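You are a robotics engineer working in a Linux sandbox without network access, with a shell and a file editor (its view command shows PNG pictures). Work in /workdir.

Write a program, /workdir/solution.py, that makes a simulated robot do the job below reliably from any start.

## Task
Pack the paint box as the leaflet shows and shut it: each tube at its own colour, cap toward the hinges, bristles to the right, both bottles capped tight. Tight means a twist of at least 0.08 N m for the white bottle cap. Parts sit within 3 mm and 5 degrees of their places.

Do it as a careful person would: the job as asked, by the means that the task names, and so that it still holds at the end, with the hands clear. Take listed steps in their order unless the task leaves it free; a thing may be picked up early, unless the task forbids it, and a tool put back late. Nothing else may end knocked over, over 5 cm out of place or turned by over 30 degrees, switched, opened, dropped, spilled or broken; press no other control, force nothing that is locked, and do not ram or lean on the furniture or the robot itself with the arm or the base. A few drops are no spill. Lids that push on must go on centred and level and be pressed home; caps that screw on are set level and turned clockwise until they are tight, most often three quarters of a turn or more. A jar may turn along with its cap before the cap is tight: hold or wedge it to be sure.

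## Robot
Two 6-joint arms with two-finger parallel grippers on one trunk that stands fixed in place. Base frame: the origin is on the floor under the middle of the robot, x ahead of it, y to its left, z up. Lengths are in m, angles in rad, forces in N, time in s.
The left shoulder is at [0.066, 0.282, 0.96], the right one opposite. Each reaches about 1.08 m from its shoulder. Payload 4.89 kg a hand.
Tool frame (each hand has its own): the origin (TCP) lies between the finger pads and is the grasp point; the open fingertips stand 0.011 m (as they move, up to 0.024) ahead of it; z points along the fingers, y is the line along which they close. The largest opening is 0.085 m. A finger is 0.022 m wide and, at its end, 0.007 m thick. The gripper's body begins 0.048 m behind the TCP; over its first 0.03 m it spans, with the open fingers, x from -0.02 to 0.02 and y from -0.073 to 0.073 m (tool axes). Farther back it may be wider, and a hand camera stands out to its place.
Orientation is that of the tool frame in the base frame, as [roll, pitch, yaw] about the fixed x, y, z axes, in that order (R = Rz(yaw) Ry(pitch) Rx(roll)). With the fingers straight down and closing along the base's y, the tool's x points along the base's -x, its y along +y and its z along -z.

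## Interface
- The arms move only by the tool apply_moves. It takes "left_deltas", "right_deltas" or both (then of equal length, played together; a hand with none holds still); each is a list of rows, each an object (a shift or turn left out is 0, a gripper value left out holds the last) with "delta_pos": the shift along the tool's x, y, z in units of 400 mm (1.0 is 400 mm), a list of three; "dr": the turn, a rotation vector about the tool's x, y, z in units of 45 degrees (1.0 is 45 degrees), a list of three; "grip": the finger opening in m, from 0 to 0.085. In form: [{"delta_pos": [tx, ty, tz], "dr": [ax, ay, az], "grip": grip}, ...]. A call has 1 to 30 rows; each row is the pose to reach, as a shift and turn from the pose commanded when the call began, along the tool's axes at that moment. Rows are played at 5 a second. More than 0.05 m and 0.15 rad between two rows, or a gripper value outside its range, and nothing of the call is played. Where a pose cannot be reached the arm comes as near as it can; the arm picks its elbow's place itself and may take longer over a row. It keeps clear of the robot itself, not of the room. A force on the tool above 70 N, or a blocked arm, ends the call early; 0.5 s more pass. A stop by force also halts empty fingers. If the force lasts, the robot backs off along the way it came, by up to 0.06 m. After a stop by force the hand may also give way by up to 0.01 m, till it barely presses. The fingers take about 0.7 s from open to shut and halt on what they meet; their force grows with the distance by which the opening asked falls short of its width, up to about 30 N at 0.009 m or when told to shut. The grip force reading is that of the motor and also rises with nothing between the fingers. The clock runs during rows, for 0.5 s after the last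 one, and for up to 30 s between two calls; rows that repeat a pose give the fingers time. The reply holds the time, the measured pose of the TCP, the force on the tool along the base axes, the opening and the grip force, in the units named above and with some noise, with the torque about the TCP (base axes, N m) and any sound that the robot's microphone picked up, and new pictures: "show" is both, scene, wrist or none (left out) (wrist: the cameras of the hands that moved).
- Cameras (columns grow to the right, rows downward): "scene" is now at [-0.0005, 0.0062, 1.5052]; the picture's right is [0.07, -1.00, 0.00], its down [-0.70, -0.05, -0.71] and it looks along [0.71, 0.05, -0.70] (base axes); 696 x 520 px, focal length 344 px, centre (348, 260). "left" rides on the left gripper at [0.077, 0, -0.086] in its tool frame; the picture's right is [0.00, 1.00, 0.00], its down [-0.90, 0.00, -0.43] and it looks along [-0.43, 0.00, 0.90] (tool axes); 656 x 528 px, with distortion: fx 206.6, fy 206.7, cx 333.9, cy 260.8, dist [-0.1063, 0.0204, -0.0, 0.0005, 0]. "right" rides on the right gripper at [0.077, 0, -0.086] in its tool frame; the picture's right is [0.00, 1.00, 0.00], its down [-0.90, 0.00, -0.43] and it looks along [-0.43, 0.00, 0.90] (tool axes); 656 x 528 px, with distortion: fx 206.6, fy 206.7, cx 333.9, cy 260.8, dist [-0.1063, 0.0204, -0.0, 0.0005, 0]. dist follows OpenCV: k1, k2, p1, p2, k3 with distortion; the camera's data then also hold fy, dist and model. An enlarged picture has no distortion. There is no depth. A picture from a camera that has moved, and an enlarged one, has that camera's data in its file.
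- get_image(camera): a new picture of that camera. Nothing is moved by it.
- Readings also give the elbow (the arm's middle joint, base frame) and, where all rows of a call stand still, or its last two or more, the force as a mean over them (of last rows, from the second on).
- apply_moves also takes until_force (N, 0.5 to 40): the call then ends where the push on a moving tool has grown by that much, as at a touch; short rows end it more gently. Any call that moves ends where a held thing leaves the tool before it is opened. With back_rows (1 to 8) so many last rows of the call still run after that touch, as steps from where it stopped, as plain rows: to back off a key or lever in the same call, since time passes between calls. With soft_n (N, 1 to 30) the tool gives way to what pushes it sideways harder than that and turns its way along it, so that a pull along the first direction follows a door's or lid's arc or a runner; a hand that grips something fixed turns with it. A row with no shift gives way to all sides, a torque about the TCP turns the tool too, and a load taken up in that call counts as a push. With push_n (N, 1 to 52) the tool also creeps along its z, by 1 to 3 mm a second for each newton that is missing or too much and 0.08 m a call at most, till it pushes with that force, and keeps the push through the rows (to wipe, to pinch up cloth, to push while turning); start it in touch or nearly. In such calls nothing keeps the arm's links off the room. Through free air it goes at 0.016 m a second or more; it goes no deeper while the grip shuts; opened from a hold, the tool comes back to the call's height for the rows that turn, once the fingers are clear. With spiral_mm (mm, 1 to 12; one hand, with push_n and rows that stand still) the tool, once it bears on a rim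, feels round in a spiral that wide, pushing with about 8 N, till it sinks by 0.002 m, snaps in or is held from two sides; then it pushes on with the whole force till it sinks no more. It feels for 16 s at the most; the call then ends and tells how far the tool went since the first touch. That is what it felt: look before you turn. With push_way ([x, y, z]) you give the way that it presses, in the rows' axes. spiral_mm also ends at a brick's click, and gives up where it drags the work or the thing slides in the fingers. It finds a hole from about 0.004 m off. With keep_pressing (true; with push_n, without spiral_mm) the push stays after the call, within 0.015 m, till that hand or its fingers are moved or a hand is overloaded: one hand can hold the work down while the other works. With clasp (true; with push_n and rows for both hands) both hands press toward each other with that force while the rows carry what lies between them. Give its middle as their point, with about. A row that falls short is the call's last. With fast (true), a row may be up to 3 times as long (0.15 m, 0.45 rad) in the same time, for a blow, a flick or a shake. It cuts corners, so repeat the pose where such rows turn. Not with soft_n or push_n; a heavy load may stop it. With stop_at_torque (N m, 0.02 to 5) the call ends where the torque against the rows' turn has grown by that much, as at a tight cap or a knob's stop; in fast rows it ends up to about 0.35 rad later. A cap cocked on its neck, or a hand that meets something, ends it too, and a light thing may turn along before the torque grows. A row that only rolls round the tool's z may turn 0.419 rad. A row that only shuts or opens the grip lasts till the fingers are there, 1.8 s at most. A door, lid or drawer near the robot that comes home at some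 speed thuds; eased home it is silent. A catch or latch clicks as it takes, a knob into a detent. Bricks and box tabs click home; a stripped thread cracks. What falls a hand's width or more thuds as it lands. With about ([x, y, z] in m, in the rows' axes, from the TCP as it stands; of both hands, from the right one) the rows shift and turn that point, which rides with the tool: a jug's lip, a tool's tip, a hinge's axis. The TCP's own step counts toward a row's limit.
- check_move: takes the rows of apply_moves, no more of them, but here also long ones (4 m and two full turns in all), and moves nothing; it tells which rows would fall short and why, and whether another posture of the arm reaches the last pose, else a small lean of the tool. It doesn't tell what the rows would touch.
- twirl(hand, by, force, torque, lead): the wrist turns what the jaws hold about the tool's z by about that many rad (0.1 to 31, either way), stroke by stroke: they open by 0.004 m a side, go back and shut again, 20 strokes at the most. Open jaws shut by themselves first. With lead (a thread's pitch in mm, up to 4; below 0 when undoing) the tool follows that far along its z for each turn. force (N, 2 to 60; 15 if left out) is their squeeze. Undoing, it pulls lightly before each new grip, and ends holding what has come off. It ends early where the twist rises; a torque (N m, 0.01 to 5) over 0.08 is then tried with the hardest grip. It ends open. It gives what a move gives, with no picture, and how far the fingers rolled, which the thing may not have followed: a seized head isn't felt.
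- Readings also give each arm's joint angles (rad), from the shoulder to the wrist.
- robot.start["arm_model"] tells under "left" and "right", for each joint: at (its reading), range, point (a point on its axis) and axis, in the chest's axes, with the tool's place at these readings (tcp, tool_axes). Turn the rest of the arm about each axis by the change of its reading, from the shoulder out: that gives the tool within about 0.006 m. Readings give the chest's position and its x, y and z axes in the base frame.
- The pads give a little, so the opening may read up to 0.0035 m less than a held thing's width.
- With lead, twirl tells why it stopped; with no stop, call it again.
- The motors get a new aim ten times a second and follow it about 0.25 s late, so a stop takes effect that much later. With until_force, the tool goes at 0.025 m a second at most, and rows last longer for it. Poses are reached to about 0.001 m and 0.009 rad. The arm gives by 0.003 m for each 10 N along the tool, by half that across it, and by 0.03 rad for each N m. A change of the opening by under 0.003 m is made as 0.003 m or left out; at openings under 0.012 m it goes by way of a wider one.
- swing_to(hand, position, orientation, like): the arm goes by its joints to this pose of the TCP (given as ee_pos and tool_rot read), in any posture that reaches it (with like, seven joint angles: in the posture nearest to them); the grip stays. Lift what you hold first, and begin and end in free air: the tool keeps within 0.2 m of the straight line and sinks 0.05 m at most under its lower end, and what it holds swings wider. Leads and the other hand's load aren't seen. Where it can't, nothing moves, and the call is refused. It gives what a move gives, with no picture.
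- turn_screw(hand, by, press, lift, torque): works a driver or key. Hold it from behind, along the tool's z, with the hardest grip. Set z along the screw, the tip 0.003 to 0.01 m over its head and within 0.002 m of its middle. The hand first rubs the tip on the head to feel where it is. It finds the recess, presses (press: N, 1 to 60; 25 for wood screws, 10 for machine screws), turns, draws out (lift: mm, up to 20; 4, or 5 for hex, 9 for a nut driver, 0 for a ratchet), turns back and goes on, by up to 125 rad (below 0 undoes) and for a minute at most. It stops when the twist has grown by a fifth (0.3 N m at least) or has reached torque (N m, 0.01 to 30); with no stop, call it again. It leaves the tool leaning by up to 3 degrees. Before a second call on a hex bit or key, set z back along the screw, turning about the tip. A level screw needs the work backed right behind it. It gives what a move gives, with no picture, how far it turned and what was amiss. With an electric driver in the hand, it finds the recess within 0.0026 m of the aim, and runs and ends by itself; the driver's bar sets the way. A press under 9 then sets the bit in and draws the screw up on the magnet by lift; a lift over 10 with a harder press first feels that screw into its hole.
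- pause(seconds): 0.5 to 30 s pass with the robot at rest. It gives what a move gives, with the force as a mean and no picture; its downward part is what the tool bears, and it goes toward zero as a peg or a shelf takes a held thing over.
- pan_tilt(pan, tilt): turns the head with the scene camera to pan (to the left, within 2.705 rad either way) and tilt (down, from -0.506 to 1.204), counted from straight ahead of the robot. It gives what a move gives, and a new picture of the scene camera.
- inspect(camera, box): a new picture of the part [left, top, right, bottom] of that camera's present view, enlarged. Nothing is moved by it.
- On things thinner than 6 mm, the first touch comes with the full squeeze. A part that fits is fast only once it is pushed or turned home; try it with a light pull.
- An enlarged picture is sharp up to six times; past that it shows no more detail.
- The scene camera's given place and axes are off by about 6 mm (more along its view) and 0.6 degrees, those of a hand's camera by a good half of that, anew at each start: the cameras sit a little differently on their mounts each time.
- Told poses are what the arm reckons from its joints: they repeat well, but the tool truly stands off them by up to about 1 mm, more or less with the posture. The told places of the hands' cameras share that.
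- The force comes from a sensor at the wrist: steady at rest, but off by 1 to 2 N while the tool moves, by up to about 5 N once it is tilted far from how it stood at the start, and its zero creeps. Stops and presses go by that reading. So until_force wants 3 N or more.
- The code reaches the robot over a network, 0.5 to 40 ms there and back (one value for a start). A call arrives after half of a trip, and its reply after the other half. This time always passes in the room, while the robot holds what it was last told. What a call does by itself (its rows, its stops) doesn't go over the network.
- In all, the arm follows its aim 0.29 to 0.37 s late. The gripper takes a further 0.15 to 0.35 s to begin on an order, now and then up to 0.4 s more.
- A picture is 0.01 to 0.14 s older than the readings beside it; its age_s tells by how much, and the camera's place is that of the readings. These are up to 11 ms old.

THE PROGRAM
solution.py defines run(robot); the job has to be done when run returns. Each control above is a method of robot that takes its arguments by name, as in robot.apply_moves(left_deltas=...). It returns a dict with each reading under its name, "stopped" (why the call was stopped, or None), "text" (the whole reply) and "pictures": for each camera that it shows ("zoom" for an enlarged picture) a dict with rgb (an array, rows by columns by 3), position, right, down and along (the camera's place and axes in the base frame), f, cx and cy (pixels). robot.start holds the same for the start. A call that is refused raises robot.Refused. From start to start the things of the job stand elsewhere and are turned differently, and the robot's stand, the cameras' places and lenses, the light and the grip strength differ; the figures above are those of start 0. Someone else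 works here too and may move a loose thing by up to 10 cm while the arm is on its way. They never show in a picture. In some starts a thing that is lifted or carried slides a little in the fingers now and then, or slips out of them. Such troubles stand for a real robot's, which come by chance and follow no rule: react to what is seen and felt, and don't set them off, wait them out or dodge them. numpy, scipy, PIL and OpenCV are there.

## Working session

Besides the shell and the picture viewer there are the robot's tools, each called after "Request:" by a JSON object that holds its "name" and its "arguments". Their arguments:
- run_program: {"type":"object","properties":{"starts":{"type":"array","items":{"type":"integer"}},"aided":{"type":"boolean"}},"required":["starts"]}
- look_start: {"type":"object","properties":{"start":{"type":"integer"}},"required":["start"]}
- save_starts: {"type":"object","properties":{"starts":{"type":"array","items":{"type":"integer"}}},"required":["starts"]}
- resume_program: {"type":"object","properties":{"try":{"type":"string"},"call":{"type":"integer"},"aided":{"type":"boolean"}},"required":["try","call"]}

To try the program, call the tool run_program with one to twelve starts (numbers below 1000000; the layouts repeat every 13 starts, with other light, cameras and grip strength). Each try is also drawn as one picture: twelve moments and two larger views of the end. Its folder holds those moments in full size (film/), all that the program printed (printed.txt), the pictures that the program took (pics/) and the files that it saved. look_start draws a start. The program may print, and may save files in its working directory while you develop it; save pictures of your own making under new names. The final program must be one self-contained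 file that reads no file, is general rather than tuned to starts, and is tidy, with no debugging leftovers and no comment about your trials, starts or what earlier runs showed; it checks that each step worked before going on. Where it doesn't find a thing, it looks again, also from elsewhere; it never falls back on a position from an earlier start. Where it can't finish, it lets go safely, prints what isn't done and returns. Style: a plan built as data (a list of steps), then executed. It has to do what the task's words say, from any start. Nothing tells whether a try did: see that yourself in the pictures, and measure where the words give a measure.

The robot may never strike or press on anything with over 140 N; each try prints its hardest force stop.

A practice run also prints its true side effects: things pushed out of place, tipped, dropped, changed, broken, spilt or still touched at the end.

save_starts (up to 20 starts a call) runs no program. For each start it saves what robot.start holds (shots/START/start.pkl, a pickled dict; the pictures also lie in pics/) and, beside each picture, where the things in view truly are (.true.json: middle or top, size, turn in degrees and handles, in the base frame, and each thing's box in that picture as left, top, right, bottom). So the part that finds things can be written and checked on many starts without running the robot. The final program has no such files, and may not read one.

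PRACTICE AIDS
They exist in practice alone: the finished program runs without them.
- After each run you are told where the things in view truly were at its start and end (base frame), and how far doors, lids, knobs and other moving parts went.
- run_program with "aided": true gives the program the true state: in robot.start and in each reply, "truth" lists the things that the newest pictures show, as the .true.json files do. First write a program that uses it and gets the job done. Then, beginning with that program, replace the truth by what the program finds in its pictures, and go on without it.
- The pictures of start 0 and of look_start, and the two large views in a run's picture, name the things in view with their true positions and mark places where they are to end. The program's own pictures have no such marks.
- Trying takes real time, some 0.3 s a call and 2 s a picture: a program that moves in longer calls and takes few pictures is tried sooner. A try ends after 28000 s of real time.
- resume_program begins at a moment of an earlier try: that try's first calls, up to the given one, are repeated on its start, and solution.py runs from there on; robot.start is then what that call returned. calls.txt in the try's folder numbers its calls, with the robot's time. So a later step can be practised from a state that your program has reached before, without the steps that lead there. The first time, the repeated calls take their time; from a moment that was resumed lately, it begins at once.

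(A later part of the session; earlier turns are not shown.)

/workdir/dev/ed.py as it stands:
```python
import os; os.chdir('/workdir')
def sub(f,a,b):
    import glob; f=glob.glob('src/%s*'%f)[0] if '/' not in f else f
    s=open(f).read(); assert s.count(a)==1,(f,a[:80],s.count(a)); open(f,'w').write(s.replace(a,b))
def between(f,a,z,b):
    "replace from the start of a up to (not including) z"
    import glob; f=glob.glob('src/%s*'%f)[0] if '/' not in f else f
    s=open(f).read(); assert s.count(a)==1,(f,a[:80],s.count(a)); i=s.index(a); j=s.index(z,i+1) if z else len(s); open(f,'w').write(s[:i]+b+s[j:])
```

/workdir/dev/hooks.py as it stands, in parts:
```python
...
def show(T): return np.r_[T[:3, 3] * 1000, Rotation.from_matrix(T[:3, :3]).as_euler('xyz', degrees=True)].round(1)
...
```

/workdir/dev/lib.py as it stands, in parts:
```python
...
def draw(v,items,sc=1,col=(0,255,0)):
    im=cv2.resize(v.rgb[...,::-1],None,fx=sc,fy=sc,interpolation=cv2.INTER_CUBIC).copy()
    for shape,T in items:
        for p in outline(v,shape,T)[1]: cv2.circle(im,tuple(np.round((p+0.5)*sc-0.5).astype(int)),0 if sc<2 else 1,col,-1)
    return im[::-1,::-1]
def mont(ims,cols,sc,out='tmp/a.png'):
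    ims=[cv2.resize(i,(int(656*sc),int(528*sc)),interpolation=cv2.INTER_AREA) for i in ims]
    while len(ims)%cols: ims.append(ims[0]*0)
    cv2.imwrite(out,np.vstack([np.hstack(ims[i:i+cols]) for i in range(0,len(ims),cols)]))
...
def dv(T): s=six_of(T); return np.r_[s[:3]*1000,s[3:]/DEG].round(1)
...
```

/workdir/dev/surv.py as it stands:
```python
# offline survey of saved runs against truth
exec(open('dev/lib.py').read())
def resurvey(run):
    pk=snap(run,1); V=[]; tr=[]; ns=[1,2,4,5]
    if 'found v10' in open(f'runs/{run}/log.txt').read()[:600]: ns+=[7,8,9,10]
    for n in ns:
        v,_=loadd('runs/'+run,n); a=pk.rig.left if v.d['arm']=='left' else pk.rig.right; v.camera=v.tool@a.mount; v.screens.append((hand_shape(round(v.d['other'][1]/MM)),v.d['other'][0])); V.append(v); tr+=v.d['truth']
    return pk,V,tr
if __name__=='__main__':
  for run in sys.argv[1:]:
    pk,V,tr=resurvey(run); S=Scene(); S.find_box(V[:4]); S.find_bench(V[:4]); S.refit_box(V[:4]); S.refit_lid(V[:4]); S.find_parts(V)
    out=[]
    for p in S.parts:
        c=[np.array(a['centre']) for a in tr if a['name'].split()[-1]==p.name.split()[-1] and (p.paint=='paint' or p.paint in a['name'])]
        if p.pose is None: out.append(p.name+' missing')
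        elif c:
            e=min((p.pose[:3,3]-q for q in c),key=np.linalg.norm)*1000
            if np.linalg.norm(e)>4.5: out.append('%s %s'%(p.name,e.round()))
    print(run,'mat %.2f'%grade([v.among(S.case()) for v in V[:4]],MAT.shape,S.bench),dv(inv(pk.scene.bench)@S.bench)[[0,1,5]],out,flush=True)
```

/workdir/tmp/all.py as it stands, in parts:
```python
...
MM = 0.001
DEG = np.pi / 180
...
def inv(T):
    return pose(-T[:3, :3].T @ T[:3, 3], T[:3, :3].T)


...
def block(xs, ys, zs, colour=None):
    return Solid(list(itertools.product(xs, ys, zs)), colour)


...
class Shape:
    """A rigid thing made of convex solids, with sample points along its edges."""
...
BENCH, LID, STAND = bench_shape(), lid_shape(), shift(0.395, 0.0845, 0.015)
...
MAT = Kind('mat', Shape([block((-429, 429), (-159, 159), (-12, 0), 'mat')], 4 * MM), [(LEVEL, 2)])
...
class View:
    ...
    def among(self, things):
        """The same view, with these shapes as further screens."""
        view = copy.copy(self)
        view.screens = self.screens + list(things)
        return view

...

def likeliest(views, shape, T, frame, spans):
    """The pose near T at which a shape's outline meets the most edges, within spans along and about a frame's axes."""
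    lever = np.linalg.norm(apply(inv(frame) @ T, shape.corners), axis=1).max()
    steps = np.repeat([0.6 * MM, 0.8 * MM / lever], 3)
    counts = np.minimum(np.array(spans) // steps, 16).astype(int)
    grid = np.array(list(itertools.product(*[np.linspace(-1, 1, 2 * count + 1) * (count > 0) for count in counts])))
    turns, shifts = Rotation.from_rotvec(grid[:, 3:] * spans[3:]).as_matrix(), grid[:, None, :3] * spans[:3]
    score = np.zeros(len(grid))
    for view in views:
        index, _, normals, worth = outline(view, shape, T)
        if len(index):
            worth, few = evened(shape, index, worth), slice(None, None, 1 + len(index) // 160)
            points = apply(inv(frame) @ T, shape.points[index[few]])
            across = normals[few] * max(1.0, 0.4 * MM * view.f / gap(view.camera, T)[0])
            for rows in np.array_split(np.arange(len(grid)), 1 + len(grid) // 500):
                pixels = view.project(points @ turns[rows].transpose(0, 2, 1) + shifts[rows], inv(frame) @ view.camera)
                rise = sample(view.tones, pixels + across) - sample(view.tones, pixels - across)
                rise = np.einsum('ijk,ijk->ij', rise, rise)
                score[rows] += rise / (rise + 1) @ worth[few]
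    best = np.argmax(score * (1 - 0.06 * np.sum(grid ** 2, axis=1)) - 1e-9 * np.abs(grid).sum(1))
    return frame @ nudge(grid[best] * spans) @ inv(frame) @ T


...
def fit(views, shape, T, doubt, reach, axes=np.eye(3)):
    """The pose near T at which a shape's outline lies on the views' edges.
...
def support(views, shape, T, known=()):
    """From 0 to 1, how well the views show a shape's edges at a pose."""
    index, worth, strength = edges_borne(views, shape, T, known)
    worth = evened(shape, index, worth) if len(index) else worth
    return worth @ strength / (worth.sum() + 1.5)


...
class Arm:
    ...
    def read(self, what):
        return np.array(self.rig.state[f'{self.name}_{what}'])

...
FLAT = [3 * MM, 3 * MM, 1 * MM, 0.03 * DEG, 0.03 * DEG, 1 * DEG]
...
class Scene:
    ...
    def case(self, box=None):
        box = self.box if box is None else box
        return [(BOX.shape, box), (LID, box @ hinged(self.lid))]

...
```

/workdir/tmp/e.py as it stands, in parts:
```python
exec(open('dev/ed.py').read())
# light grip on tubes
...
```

View /workdir/tmp/a.png

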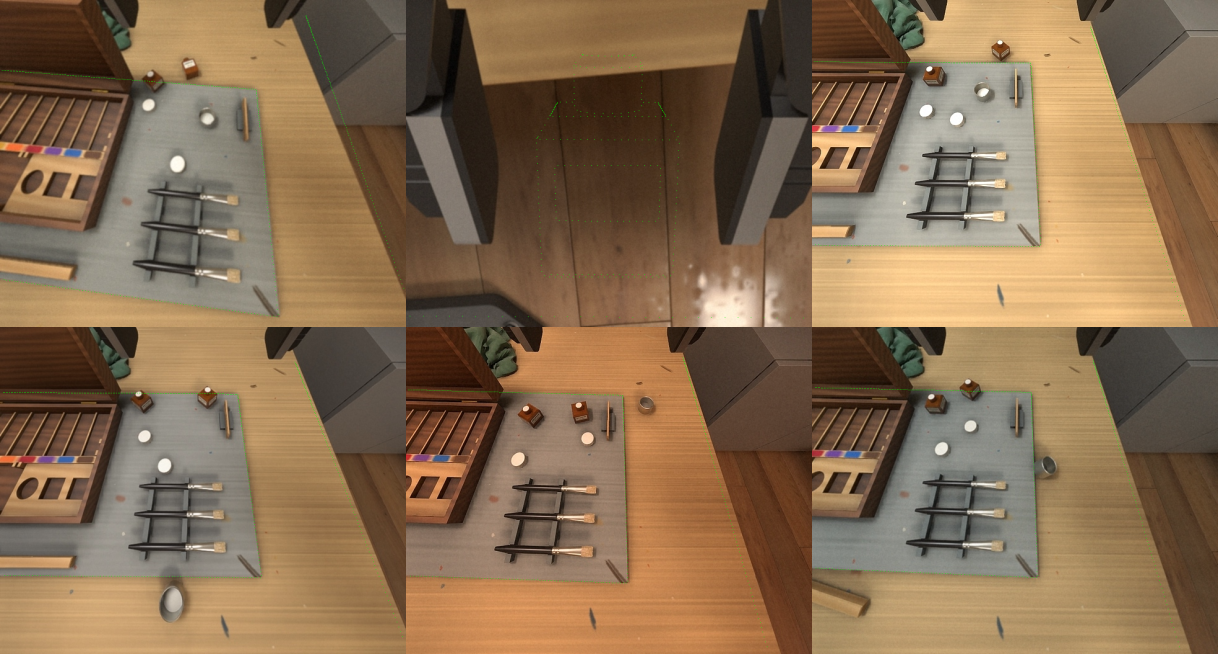

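```bash
cd /workdir; python - <<'P'
exec(open('dev/ed.py').read())
sub('30',"    counts = np.minimum(np.array(spans) // steps, 16).astype(int)\n","    counts = np.minimum(np.array(spans) // steps, 16 if np.count_nonzero(spans) > 2 else 90).astype(int)\n")
P
cat > dev/t55.py <<'P'
exec(open('dev/surv.py').read().split("if __name__")[0])
TOP=Shape([block((-610, 610), (-265, 520), (-40, -12))],4*MM); ims=[]
for run in sys.argv[1:]:
    pk,V,tr=resurvey(run); S=pk.scene; views=[v.among(S.case()+[(MAT.shape,S.bench)]) for v in V[:4]]
    T=S.bench
    for spans in ([0,.09,0,0,0,8*DEG],[.09,0,0,0,0,0]): T=likeliest(views,TOP,T,T,spans)
    T=fit(views,TOP,T,FLAT,4*MM); print(run,dv(inv(S.bench)@T),round(support(views,TOP,T),2),show(T)[[0,1,5]],flush=True)
    if run.endswith('49'): mont([draw(v,[(TOP,T),(Shape(BENCH.solids[2:5],5*MM),T)]) for v in views],4,.5)
P
python dev/t55.py 022_start26 035_start40 028_start41 028_start29 035_start43 035_start44 035_start45 & python dev/t55.py 018_start7 021_start21 035_start48 035_start49 022_start37 022_start38; wait; grep -n "BENCH\|BACKDROP\|FIXTURES\|REST\b\|\.bench" src/*.py | grep -v "^src/25" | awk -F: '{print $1":"$2}' | tr '\n' ' '
```

```text
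018_start7 [21.9 12.9 -0.8  0.   0.   0.4] 0.69 [841.74  50.96 -90.07]
022_start26 [35.2 19.5 -0.6  0.   0.   3.3] 0.72 [841.69  50.29 -90.11]
035_start40 [10.2 24.1 -0.7  0.   0.   1.4] 0.69 [841.07   1.39 -89.94]
021_start21 [10.8 16.  -0.   0.   0.   1.3] 0.71 [841.54 100.35 -90.14]
028_start41 [ 7.5 20.7 -2.3 -0.   0.   0.1] 0.66 [840.42   1.63 -89.98]
035_start48 [ 7.8 12.3 -0.2 -0.  -0.   1.2] 0.68 [841.64   0.59 -90.15]
028_start29 [ 4.5 38.  -0.6 -0.  -0.  -4.5] 0.11 [846.02  11.4  -92.9 ]
035_start49 [ -8.5 -70.9  -0.9  -0.   -0.    4.6] 0.39 [719.65 -49.73 -90.15]
035_start43 [16.5 17.7 -1.2  0.   0.   1.7] 0.68 [841.41 101.19 -90.11]
022_start37 [23.4 13.7 -0.8 -0.  -0.   1. ] 0.49 [842.55   0.7  -89.95]
035_start44 [ 6.4 20.8 -0.7 -0.   0.   0.1] 0.53 [840.92   1.67 -89.99]
022_start38 [13.  15.1 -0.7  0.   0.   0. ] 0.56 [840.34   1.16 -89.91]
035_start45 [ 9.2 21.1 -1.9 -0.   0.  -0. ] 0.53 [841.12 -50.03 -90.16]
src/55_scene.py:37 src/55_scene.py:53 src/55_scene.py:77 src/55_scene.py:111 src/55_scene.py:129 src/55_scene.py:152 src/55_scene.py:158 src/55_scene.py:161 src/55_scene.py:166 src/55_scene.py:176 src/55_scene.py:183 src/55_scene.py:196 src/55_scene.py:217 src/60_plan.py:89 src/60_plan.py:92 src/60_plan.py:109 src/60_plan.py:110 src/60_plan.py:115 src/60_plan.py:117 src/60_plan.py:153 src/70_skills.py:18 src/70_skills.py:41 src/70_skills.py:74 src/72_handling.py:213 src/75_closing.py:31 src/75_closing.py:63 src/75_closing.py:71 src/75_closing.py:88 src/75_closing.py:96 
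```

View /workdir/tmp/a.png

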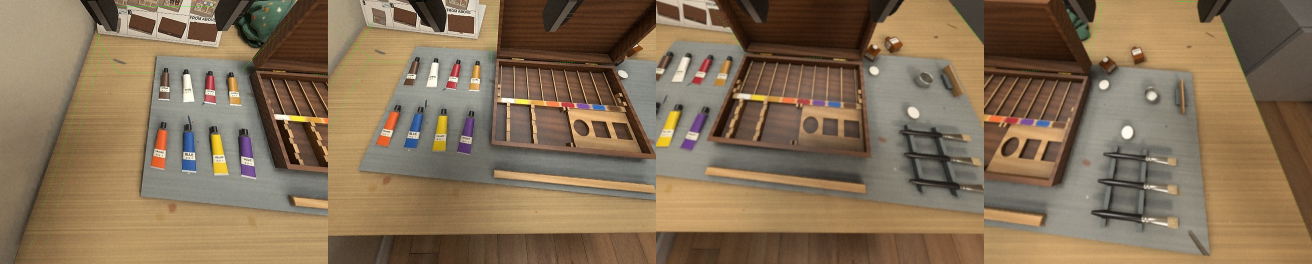

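```bash
cd /workdir; python - <<'P'
exec(open('dev/ed.py').read())
sub('30','def likeliest(views, shape, T, frame, spans):','def likeliest(views, shape, T, frame, spans, faint=1):')
sub('30','''within spans along and about a frame's axes."""''','''within spans along and about a frame's axes.

    An edge counts half where its squared contrast is `faint`.
    """''')
sub('30','rise / (rise + 1) @','rise / (rise + faint) @')
P
cat > dev/t55.py <<'P'
exec(open('dev/surv.py').read().split("if __name__")[0])
TOP=Shape([block((-610, 610), (-265, 520), (-40, -12))],4*MM); ims=[]
BK=Shape([block((-528, -158), (189, 359), (-12, 265)),block((-113, 142), (164, 459), (-12, 25)),block((-900,-636),(-900,900),(-752,-12))],4*MM)
for run in sys.argv[2:]:
    pk,V,tr=resurvey(run); S=pk.scene; views=[v.among(S.case()+[(MAT.shape,S.bench)]) for v in V[:4]]; out=[]
    for faint in (10,40):
        T=S.bench
        for spans in ([0,.09,0,0,0,8*DEG],[.09,0,0,0,0,0]): T=likeliest(views,TOP,T,T,spans,faint)
        T=fit(views,TOP,T,FLAT,3*MM); out+=[round(support(views,TOP,T),2),show(T)[[0,1,5]]]
    print(run,*out,flush=True)
    if run[-2:] in('49','26','48'): ims+=[draw(v,[(TOP,T),(BK,T)]) for v in (views[0],views[3])]
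if ims: mont(ims,2 if len(ims)<3 else 4,.5,sys.argv[1])
P
python dev/t55.py tmp/b.png 035_start40 028_start41 028_start29 035_start43 035_start44 035_start45 018_start7 & python dev/t55.py tmp/a.png 022_start26 021_start21 035_start49 022_start37 022_start38; wait
```

```text
022_start26 0.72 [841.69  50.28 -90.11] 0.72 [841.69  50.28 -90.11]
035_start40 0.69 [841.06   1.37 -89.94] 0.69 [841.06   1.37 -89.94]
021_start21 0.71 [841.54 100.35 -90.14] 0.71 [841.54 100.35 -90.14]
028_start41 0.66 [840.42   1.63 -89.98] 0.66 [840.42   1.63 -89.98]
035_start49 0.34 [697.19 -49.64 -90.15] 0.56 [840.63 -49.86 -90.14]
028_start29 0.11 [846.37  14.54 -93.47] 0.11 [846.37  14.54 -93.47]
035_start43 0.68 [841.41 101.19 -90.11] 0.68 [841.41 101.19 -90.11]
022_start37 0.49 [842.55   0.69 -89.95] 0.49 [842.55   0.69 -89.95]
035_start44 0.55 [841.34   1.79 -90.18] 0.55 [841.34   1.79 -90.18]
022_start38 0.56 [840.37   1.2  -89.91] 0.56 [840.37   1.2  -89.91]
035_start45 0.53 [841.12 -50.04 -90.16] 0.53 [841.12 -50.04 -90.16]
018_start7 0.69 [841.75  50.97 -90.07] 0.69 [841.75  50.97 -90.07]
```

View /workdir/tmp/a.png

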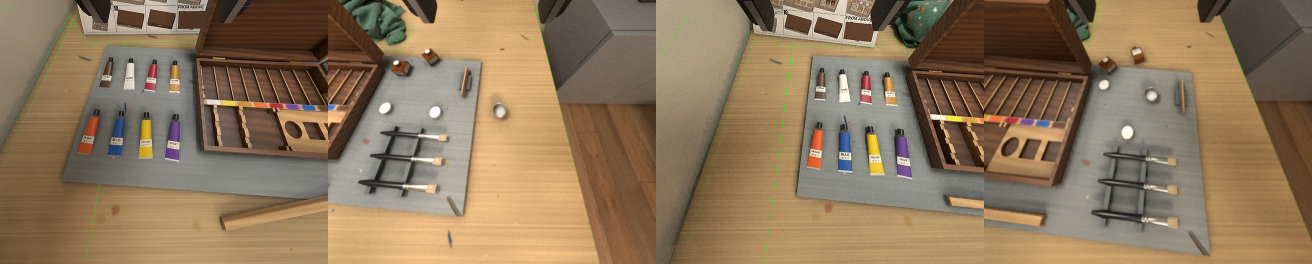

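```bash
cd /workdir && wc -l src/*.py && cat dev/t55.py && cat dev/lib.py && cat dev/hooks.py
```

```text
   160 src/10_geom.py
    90 src/20_hand.py
   158 src/25_shapes.py
   282 src/30_vision.py
   164 src/35_search.py
    40 src/40_kin.py
   149 src/50_arm.py
   221 src/55_scene.py
   237 src/60_plan.py
   157 src/70_skills.py
   238 src/72_handling.py
   166 src/75_closing.py
    38 src/80_plan.py
  2100 total
exec(open('dev/surv.py').read().split("if __name__")[0])
TOP=Shape([block((-610, 610), (-265, 520), (-40, -12))],4*MM); ims=[]
BK=Shape([block((-528, -158), (189, 359), (-12, 265)),block((-113, 142), (164, 459), (-12, 25)),block((-900,-636),(-900,900),(-752,-12))],4*MM)
for run in sys.argv[2:]:
    pk,V,tr=resurvey(run); S=pk.scene; views=[v.among(S.case()+[(MAT.shape,S.bench)]) for v in V[:4]]; out=[]
    for faint in (10,40):
        T=S.bench
        for spans in ([0,.09,0,0,0,8*DEG],[.09,0,0,0,0,0]): T=likeliest(views,TOP,T,T,spans,faint)
        T=fit(views,TOP,T,FLAT,3*MM); out+=[round(support(views,TOP,T),2),show(T)[[0,1,5]]]
    print(run,*out,flush=True)
    if run[-2:] in('49','26','48'): ims+=[draw(v,[(TOP,T),(BK,T)]) for v in (views[0],views[3])]
if ims: mont(ims,2 if len(ims)<3 else 4,.5,sys.argv[1])
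import pickle,glob,sys,time,os,json
open('/workdir/tmp/all%d.py'%os.getpid(),'w').write(''.join(open(_f).read() for _f in sorted(glob.glob('/workdir/src/*.py')))); os.replace('/workdir/tmp/all%d.py'%os.getpid(),'/workdir/tmp/all.py'); exec(compile(open('/workdir/tmp/all.py').read(),'/workdir/tmp/all.py','exec'))
np.set_printoptions(precision=2,suppress=True,linewidth=200)
def loadv(f,mount=MOUNT):
    d=pickle.load(open(f,'rb')); tool=camera_pose(d)@inv(MOUNT)
    v=View(d,tool@mount,[(finger_screen(round(d.get('width',.085)/MM)),tool)]); v.tool=tool; v.truth=d.get('truth'); v.name=f; v.width=d.get('width',.085); return v
def draw(v,items,sc=1,col=(0,255,0)):
    im=cv2.resize(v.rgb[...,::-1],None,fx=sc,fy=sc,interpolation=cv2.INTER_CUBIC).copy()
    for shape,T in items:
        for p in outline(v,shape,T)[1]: cv2.circle(im,tuple(np.round((p+0.5)*sc-0.5).astype(int)),0 if sc<2 else 1,col,-1)
    return im[::-1,::-1]
def mont(ims,cols,sc,out='tmp/a.png'):
    ims=[cv2.resize(i,(int(656*sc),int(528*sc)),interpolation=cv2.INTER_AREA) for i in ims]
    while len(ims)%cols: ims.append(ims[0]*0)
    cv2.imwrite(out,np.vstack([np.hstack(ims[i:i+cols]) for i in range(0,len(ims),cols)]))
def truth(s):
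    t=[]
    for f in ('scene','left','right'):
        for a in json.load(open(f'/workdir/shots/{s%13}/pics/000_{f}.true.json'))['things']:
            if not any(a['centre']==b['centre'] for b in t): t.append(a)
    return t
def bench_of(t):
    d={a['name'].split()[1]:a for a in t}
    p,q=np.array(d['violet']['centre'][:2]),np.array(d['divider']['centre'][:2])
    R=turn('z',np.arctan2(*(q-p)[::-1])-np.arctan2(159,610)); return pose([*p,0.752])@R@shift(.215,.079)
def show(T): return np.r_[T[:3,3]*1000,Rotation.from_matrix(T[:3,:3]).as_euler('xyz',degrees=True)].round(2)
def last_run(s=None):
    return sorted(glob.glob('/workdir/runs/*_start%s'%('*' if s is None else s)))[-1]
@functools.lru_cache(None)
def greys(run):
    run=[r for r in sorted(glob.glob('/workdir/runs/*_start'+run.split('start')[1])) if os.path.exists(r+'/s00.pkl') and os.path.exists(r+'/v005.pkl')][-1]
    def one(n):
        d=pickle.load(open(f'{run}/v{n:03d}.pkl','rb')); d['rgb']=cv2.imdecode(d['jpg'],1); return View(d,np.eye(4))
    return dict(left=grey_of([one(1),one(2)]),right=grey_of([one(4),one(5)]))
def loadd(run,n):
    d=pickle.load(open(f'{run}/v{n:03d}.pkl','rb')); d['rgb']=cv2.imdecode(d['jpg'],1)
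    v=View(d,d['tool']@d['mount'],[(finger_screen(round(d['width']/MM)),d['tool'])]); v.tool=d['tool']; v.opening=round(d['width']/MM,1); v.d=d
    S=Scene(); q=d['scene']; S.bench,S.box,S.lid=q['bench'],q['box'],q['lid']; v.grey=d.get('grey'); v.grey=greys(run)[d['arm']] if v.grey is None else v.grey
    for p,T in zip(S.parts,q['poses']): p.pose=T
    if d['held'] is not None: S.parts[d['held']].pose=d['tool']@d['in_hand']
    return v,S
def dots(v,shape,T,sc=2,pad=25,gain=1.0):
    i,w=support(v,shape,T); im=cv2.resize(np.uint8(255*(v.rgb[...,::-1]/255)**gain),None,fx=sc,fy=sc,interpolation=cv2.INTER_CUBIC); P=(v.project(apply(T,shape.points[i]))+.5)*sc-.5
    for q,k in zip(P,w): cv2.circle(im,tuple(np.round(q).astype(int)),1,(0,255*k,255*(1-k)),-1)
    a=np.maximum(P.min(0)-pad,0).astype(int); b=(P.max(0)+pad).astype(int); return im[a[1]:b[1],a[0]:b[0]][::-1,::-1]
def row(ims,out='tmp/a.png'):
    H=max(i.shape[0] for i in ims); cv2.imwrite(out,np.hstack([cv2.copyMakeBorder(i,0,H-i.shape[0],0,4,0) for i in ims]))
def dv(T): s=six_of(T); return np.r_[s[:3]*1000,s[3:]/DEG].round(1)
def camera_pose(picture):
    return pose(picture['position'], Rotation.from_matrix(np.stack([picture['right'], picture['down'], picture['along']], axis=1)).as_matrix())
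def dots(v,shape,T,sc=2,pad=25,gain=1.0):
    i,px,_,_,w=match(v,shape,T,.6*MM); P=v.project(apply(T,shape.points[i])); w=w/(1+(np.linalg.norm(P-px,axis=1)/max(.9,.45*MM*v.f/gap(v.camera,T)[0]))**4)
    im=cv2.resize(np.uint8(255*(v.rgb[...,::-1]/255)**gain),None,fx=sc,fy=sc,interpolation=cv2.INTER_CUBIC); P=(P+.5)*sc-.5
    for q,k in zip(P,w): cv2.circle(im,tuple(np.round(q).astype(int)),1,(0,255*k,255*(1-k)),-1)
    a=np.maximum(P.min(0)-pad,0).astype(int); b=(P.max(0)+pad).astype(int); return im[a[1]:b[1],a[0]:b[0]][::-1,::-1]
class Dummy:
    def __init__(s,start): s.start=start
def snap(run,n):
    "an offline Packer from a snapshot"
    R=pickle.load(open(sorted(glob.glob('/workdir/runs/*'+run))[-1]+'/s%02d.pkl'%n,'rb'))
    pk=Packer(Dummy({**R['state'],'pictures':R['lenses']})); S=pk.scene
    S.bench,S.box,S.lid=(R[k] for k in ('bench','box','lid'))
    for p,T in zip(S.parts,R['poses']): p.pose=T
    for a,(aim,mount,held,in_hand,w) in zip(pk.rig.arms,R['arms']): a.aim,a.mount,a.held,a.in_hand,a.held_width=aim,mount,None if held is None else S.parts[held],in_hand,w
    return pk


# ================= dev hooks
import pickle, time, sys, traceback
np.set_printoptions(precision=1, suppress=True, linewidth=200)
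LOG = open('log.txt', 'w'); COUNT = [0, 0]; RIG = []
def log(*a):
    print('%5.0f/%d' % (RIG[0].state['time'] if RIG else 0, COUNT[1]), *a, file=LOG, flush=True)
def show(T): return np.r_[T[:3, 3] * 1000, Rotation.from_matrix(T[:3, :3]).as_euler('xyz', degrees=True)].round(1)
def dev(T): s = six_of(T); return np.r_[s[:3] * 1000, s[3:] / DEG].round(1)
def tell(h):
    y, l = yaw_and_lean(h.tool); return '%s%s(%.2f,%.2f) y%.0f l%.0f/%.0f o%.0f c%.1f' % (h.arm.name[0], '^' * h.station.airborne, *h.tool[:2, 3], y / DEG, *(l / DEG), (h.opening - h.grip.width) / MM, h.cost)
def wrap(cls, name, after=None, before=None):
    old = getattr(cls, name, None)
    if old is None: return
    def new(self, *a, **k):
        memo = before(self, *a, **k) if before else None
        r = old(self, *a, **k)
        if after: after(self, r, memo, *a, **k)
        return r
    setattr(cls, name, new)
def _call(self, r, m, control, **k):
    COUNT[1] += 1
    if not RIG: RIG.append(self)
    extra = [l for l in r['text'].split('\n') if l and not l.startswith(('left', 'right', 'time', 'chest', 'head', 'hardest press', 'stops so far'))]
    if extra and control != 'inspect': log('   >', control, ' | '.join(extra).replace('; the commanded pose now lies on the row\'s line, as far along as the tool got', '').replace('the force on the tool changed by as much as was asked', 'touch')[:200])
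wrap(Rig, 'call', _call)
TRUTH = []
def vs_truth(part):
    c = [np.array(a['centre']) for a in TRUTH if a['name'].split()[-1] == part.name.split()[-1]]
    if not c or part.pose is None: return ''
    return 'err %s' % min(((part.pose[:3, 3] - p) * 1000 for p in c), key=np.linalg.norm).round(1)
def camera_pose(picture):
    return pose(picture['position'], Rotation.from_matrix(np.stack([picture['right'], picture['down'], picture['along']], axis=1)).as_matrix())
def _look(self, v, m, *a, **k):
    COUNT[0] += 1; v.n = COUNT[0]; TRUTH[:] = self.rig.state.get('truth') or []
    pickle.dump(dict(jpg=cv2.imencode('.jpg', v.rgb, [1, 97])[1], f=v.f, cx=v.centre[0] + .5, cy=v.centre[1] + .5, tool=v.tool, mount=self.mount, width=self.width, arm=self.name, other=(self.other.pose, self.other.width), truth=list(TRUTH), grey=self.grey, in_hand=self.in_hand, held=self.held and PK[0].scene.parts.index(self.held),
                     scene=dict(bench=PK[0].scene.bench, box=PK[0].scene.box, lid=PK[0].scene.lid, poses=[p.pose for p in PK[0].scene.parts])), open('v%03d.pkl' % v.n, 'wb'))
wrap(Arm, 'look', _look)
PK = []
wrap(Packer, '__init__', lambda self, *a: PK.append(self))
wrap(Route, 'holds', lambda self, r, t0: log('route', self.part.name, '%.0fs' % (time.process_time() - t0), ' | '.join(tell(h) for h in r or [])), lambda self: time.process_time())
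GR = []
wrap(Scene, 'grade', lambda self, r, m, *a: GR.append(round(r * 100)))
SU = []; _support = support
def support(*a): r = _support(*a); SU.append(round(r * 100)); return r
wrap(Scene, 'settled', lambda self, r, m, views, part, T: log('  settled v%d' % COUNT[0], part.name, GR[-3:], dev(inv(T) @ r[1])))
wrap(Watcher, 'sight', lambda self, r, m, arm, part, *a: TRUTH and log('   ', vs_truth(part)))
wrap(Arm, 'press', lambda self, r, m, T, f: log('  press', (self.pose - T)[:3, 3] * 1000, self.read('force'), self.read('wrist_torque')))
wrap(Scene, 'find_near', lambda self, r, m, views, part, *a: log('  find_near v%d' % COUNT[0], part.name, sorted(GR[-20:])[-4:], part.pose is not None and show(part.pose), vs_truth(part)))
wrap(Scene, 'find_parts', lambda self, r, old, *a: log('  found v%d' % COUNT[0], *[(p.name, p.pose is not None and show(p.pose)[:3].round().tolist()) for p in old] if len(old) < 6 else ['missing', [p.name for p in old if p.pose is None]]), lambda self, *a: [p for p in self.parts if p.pose is None])
wrap(Scene, 'refit_box', lambda self, r, old, *a: log('  box v%d' % COUNT[0], r, dev(inv(old) @ self.box)), lambda self, *a: self.box)
wrap(Watcher, 'check_load', lambda self, r, old, arm, *a: log('  load v%d' % COUNT[0], SU[-2:], np.r_[(arm.in_hand - old)[:3, 3] * 1000, dev(arm.in_hand @ inv(old))[3:]], vs_truth(arm.held)), lambda self, arm, *a: arm.in_hand)
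wrap(Arm, 'jaws', lambda self, r, m, o: log('  jaws %.1f -> %.1f' % (o / MM, self.width / MM), self.read('gripper_force'), self.read('force')))
wrap(Arm, 'feel', lambda self, r, m, T, *a, **k: log('  feel %.1f' % (r * 1000), (self.pose - T)[:3, 3] * 1000, self.read('force')))
wrap(Handler, 'is_seated', lambda self, r, m, part, seat: part.pose is not None and not any(a.held for a in self.rig.arms) and self.scene.in_box(part.pose) and log('seated', part.name, r, GR[-1:], show(inv(seat.pose) @ inv(self.scene.box) @ part.pose), vs_truth(part)))
wrap(Packer, 'slide_box', lambda self, r, m, boxes: log('  slid', show(inv(self.scene.bench) @ self.scene.box)))
wrap(Route, 'drag', lambda self, r, m: log('  drag', r and (r[0].name, show(r[1]), r[2] * 1000)))
wrap(Arm, 'play', lambda self, r, m, poses, *a, **k: not self.held and self.width > .055 and self.read('gripper_force') > 12 and log('  play', self.width, self.read('force'), self.read('wrist_torque'), show(inv(PK[0].scene.bench) @ PK[0].scene.box)[[0, 1, 5]]))
_ti = Trouble.__init__
def _trouble(self, *a): _ti(self, *a); log('TROUBLE', *a, GR[-2:], SU[-2:])
Trouble.__init__ = _trouble
def snapshot(pk, i):
    S = pk.scene
    pickle.dump(dict(step=i, call=COUNT[1], bench=S.bench, box=S.box, lid=S.lid, greys=[a.grey for a in pk.rig.arms], poses=[p.pose for p in S.parts], arms=[(a.aim, a.mount, a.held and S.parts.index(a.held), a.in_hand, a.held_width) for a in pk.rig.arms],
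                     state={k: v for k, v in pk.rig.state.items() if k != 'pictures'}, lenses={k: {**v, 'rgb': v['rgb'].shape} for k, v in pk.rig.lenses.items()}), open('s%02d.pkl' % i, 'wb'))
RESUME = None
_plan0 = plan
def plan(scene):
    def logged(i, words, action):
        def f(pk, *a):
            snapshot(pk, i); log('== step', i, words); return action(pk, *a)
        return f
    steps = [(w, logged(i, w, act), *a) for i, (w, act, *a) in enumerate(_plan0(scene))]
    return steps[RESUME['step']:] if RESUME else steps
_pinit = Packer.__init__
def _resumed(self, robot):
    if RESUME:
        class R:
            start = {**RESUME['state'], 'pictures': {k: {**v, 'rgb': np.zeros(v['rgb'], np.uint8)} for k, v in RESUME['lenses'].items()}}
            def __getattr__(s, n): return getattr(robot, n)
        _pinit(self, R()); S = self.scene; COUNT[1] = RESUME['call']
        S.bench, S.box, S.lid = (RESUME[k] for k in ('bench', 'box', 'lid'))
        for a, g in zip(self.rig.arms, RESUME.get('greys') or [RESUME['grey']] * 2): a.grey = g
        for p, T in zip(S.parts, RESUME['poses']): p.pose = T
        for a, (aim, mount, held, in_hand, w) in zip(self.rig.arms, RESUME['arms']):
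            a.aim, a.mount, a.held, a.in_hand, a.held_width = aim, mount, None if held is None else S.parts[held], in_hand, w
    else: _pinit(self, robot)
Packer.__init__ = _resumed
wrap(Scene,'refit_lid',lambda self,r,m,*a: log('  lid v%d'%COUNT[0], round(self.lid/DEG,2), SU[-3:]))
```

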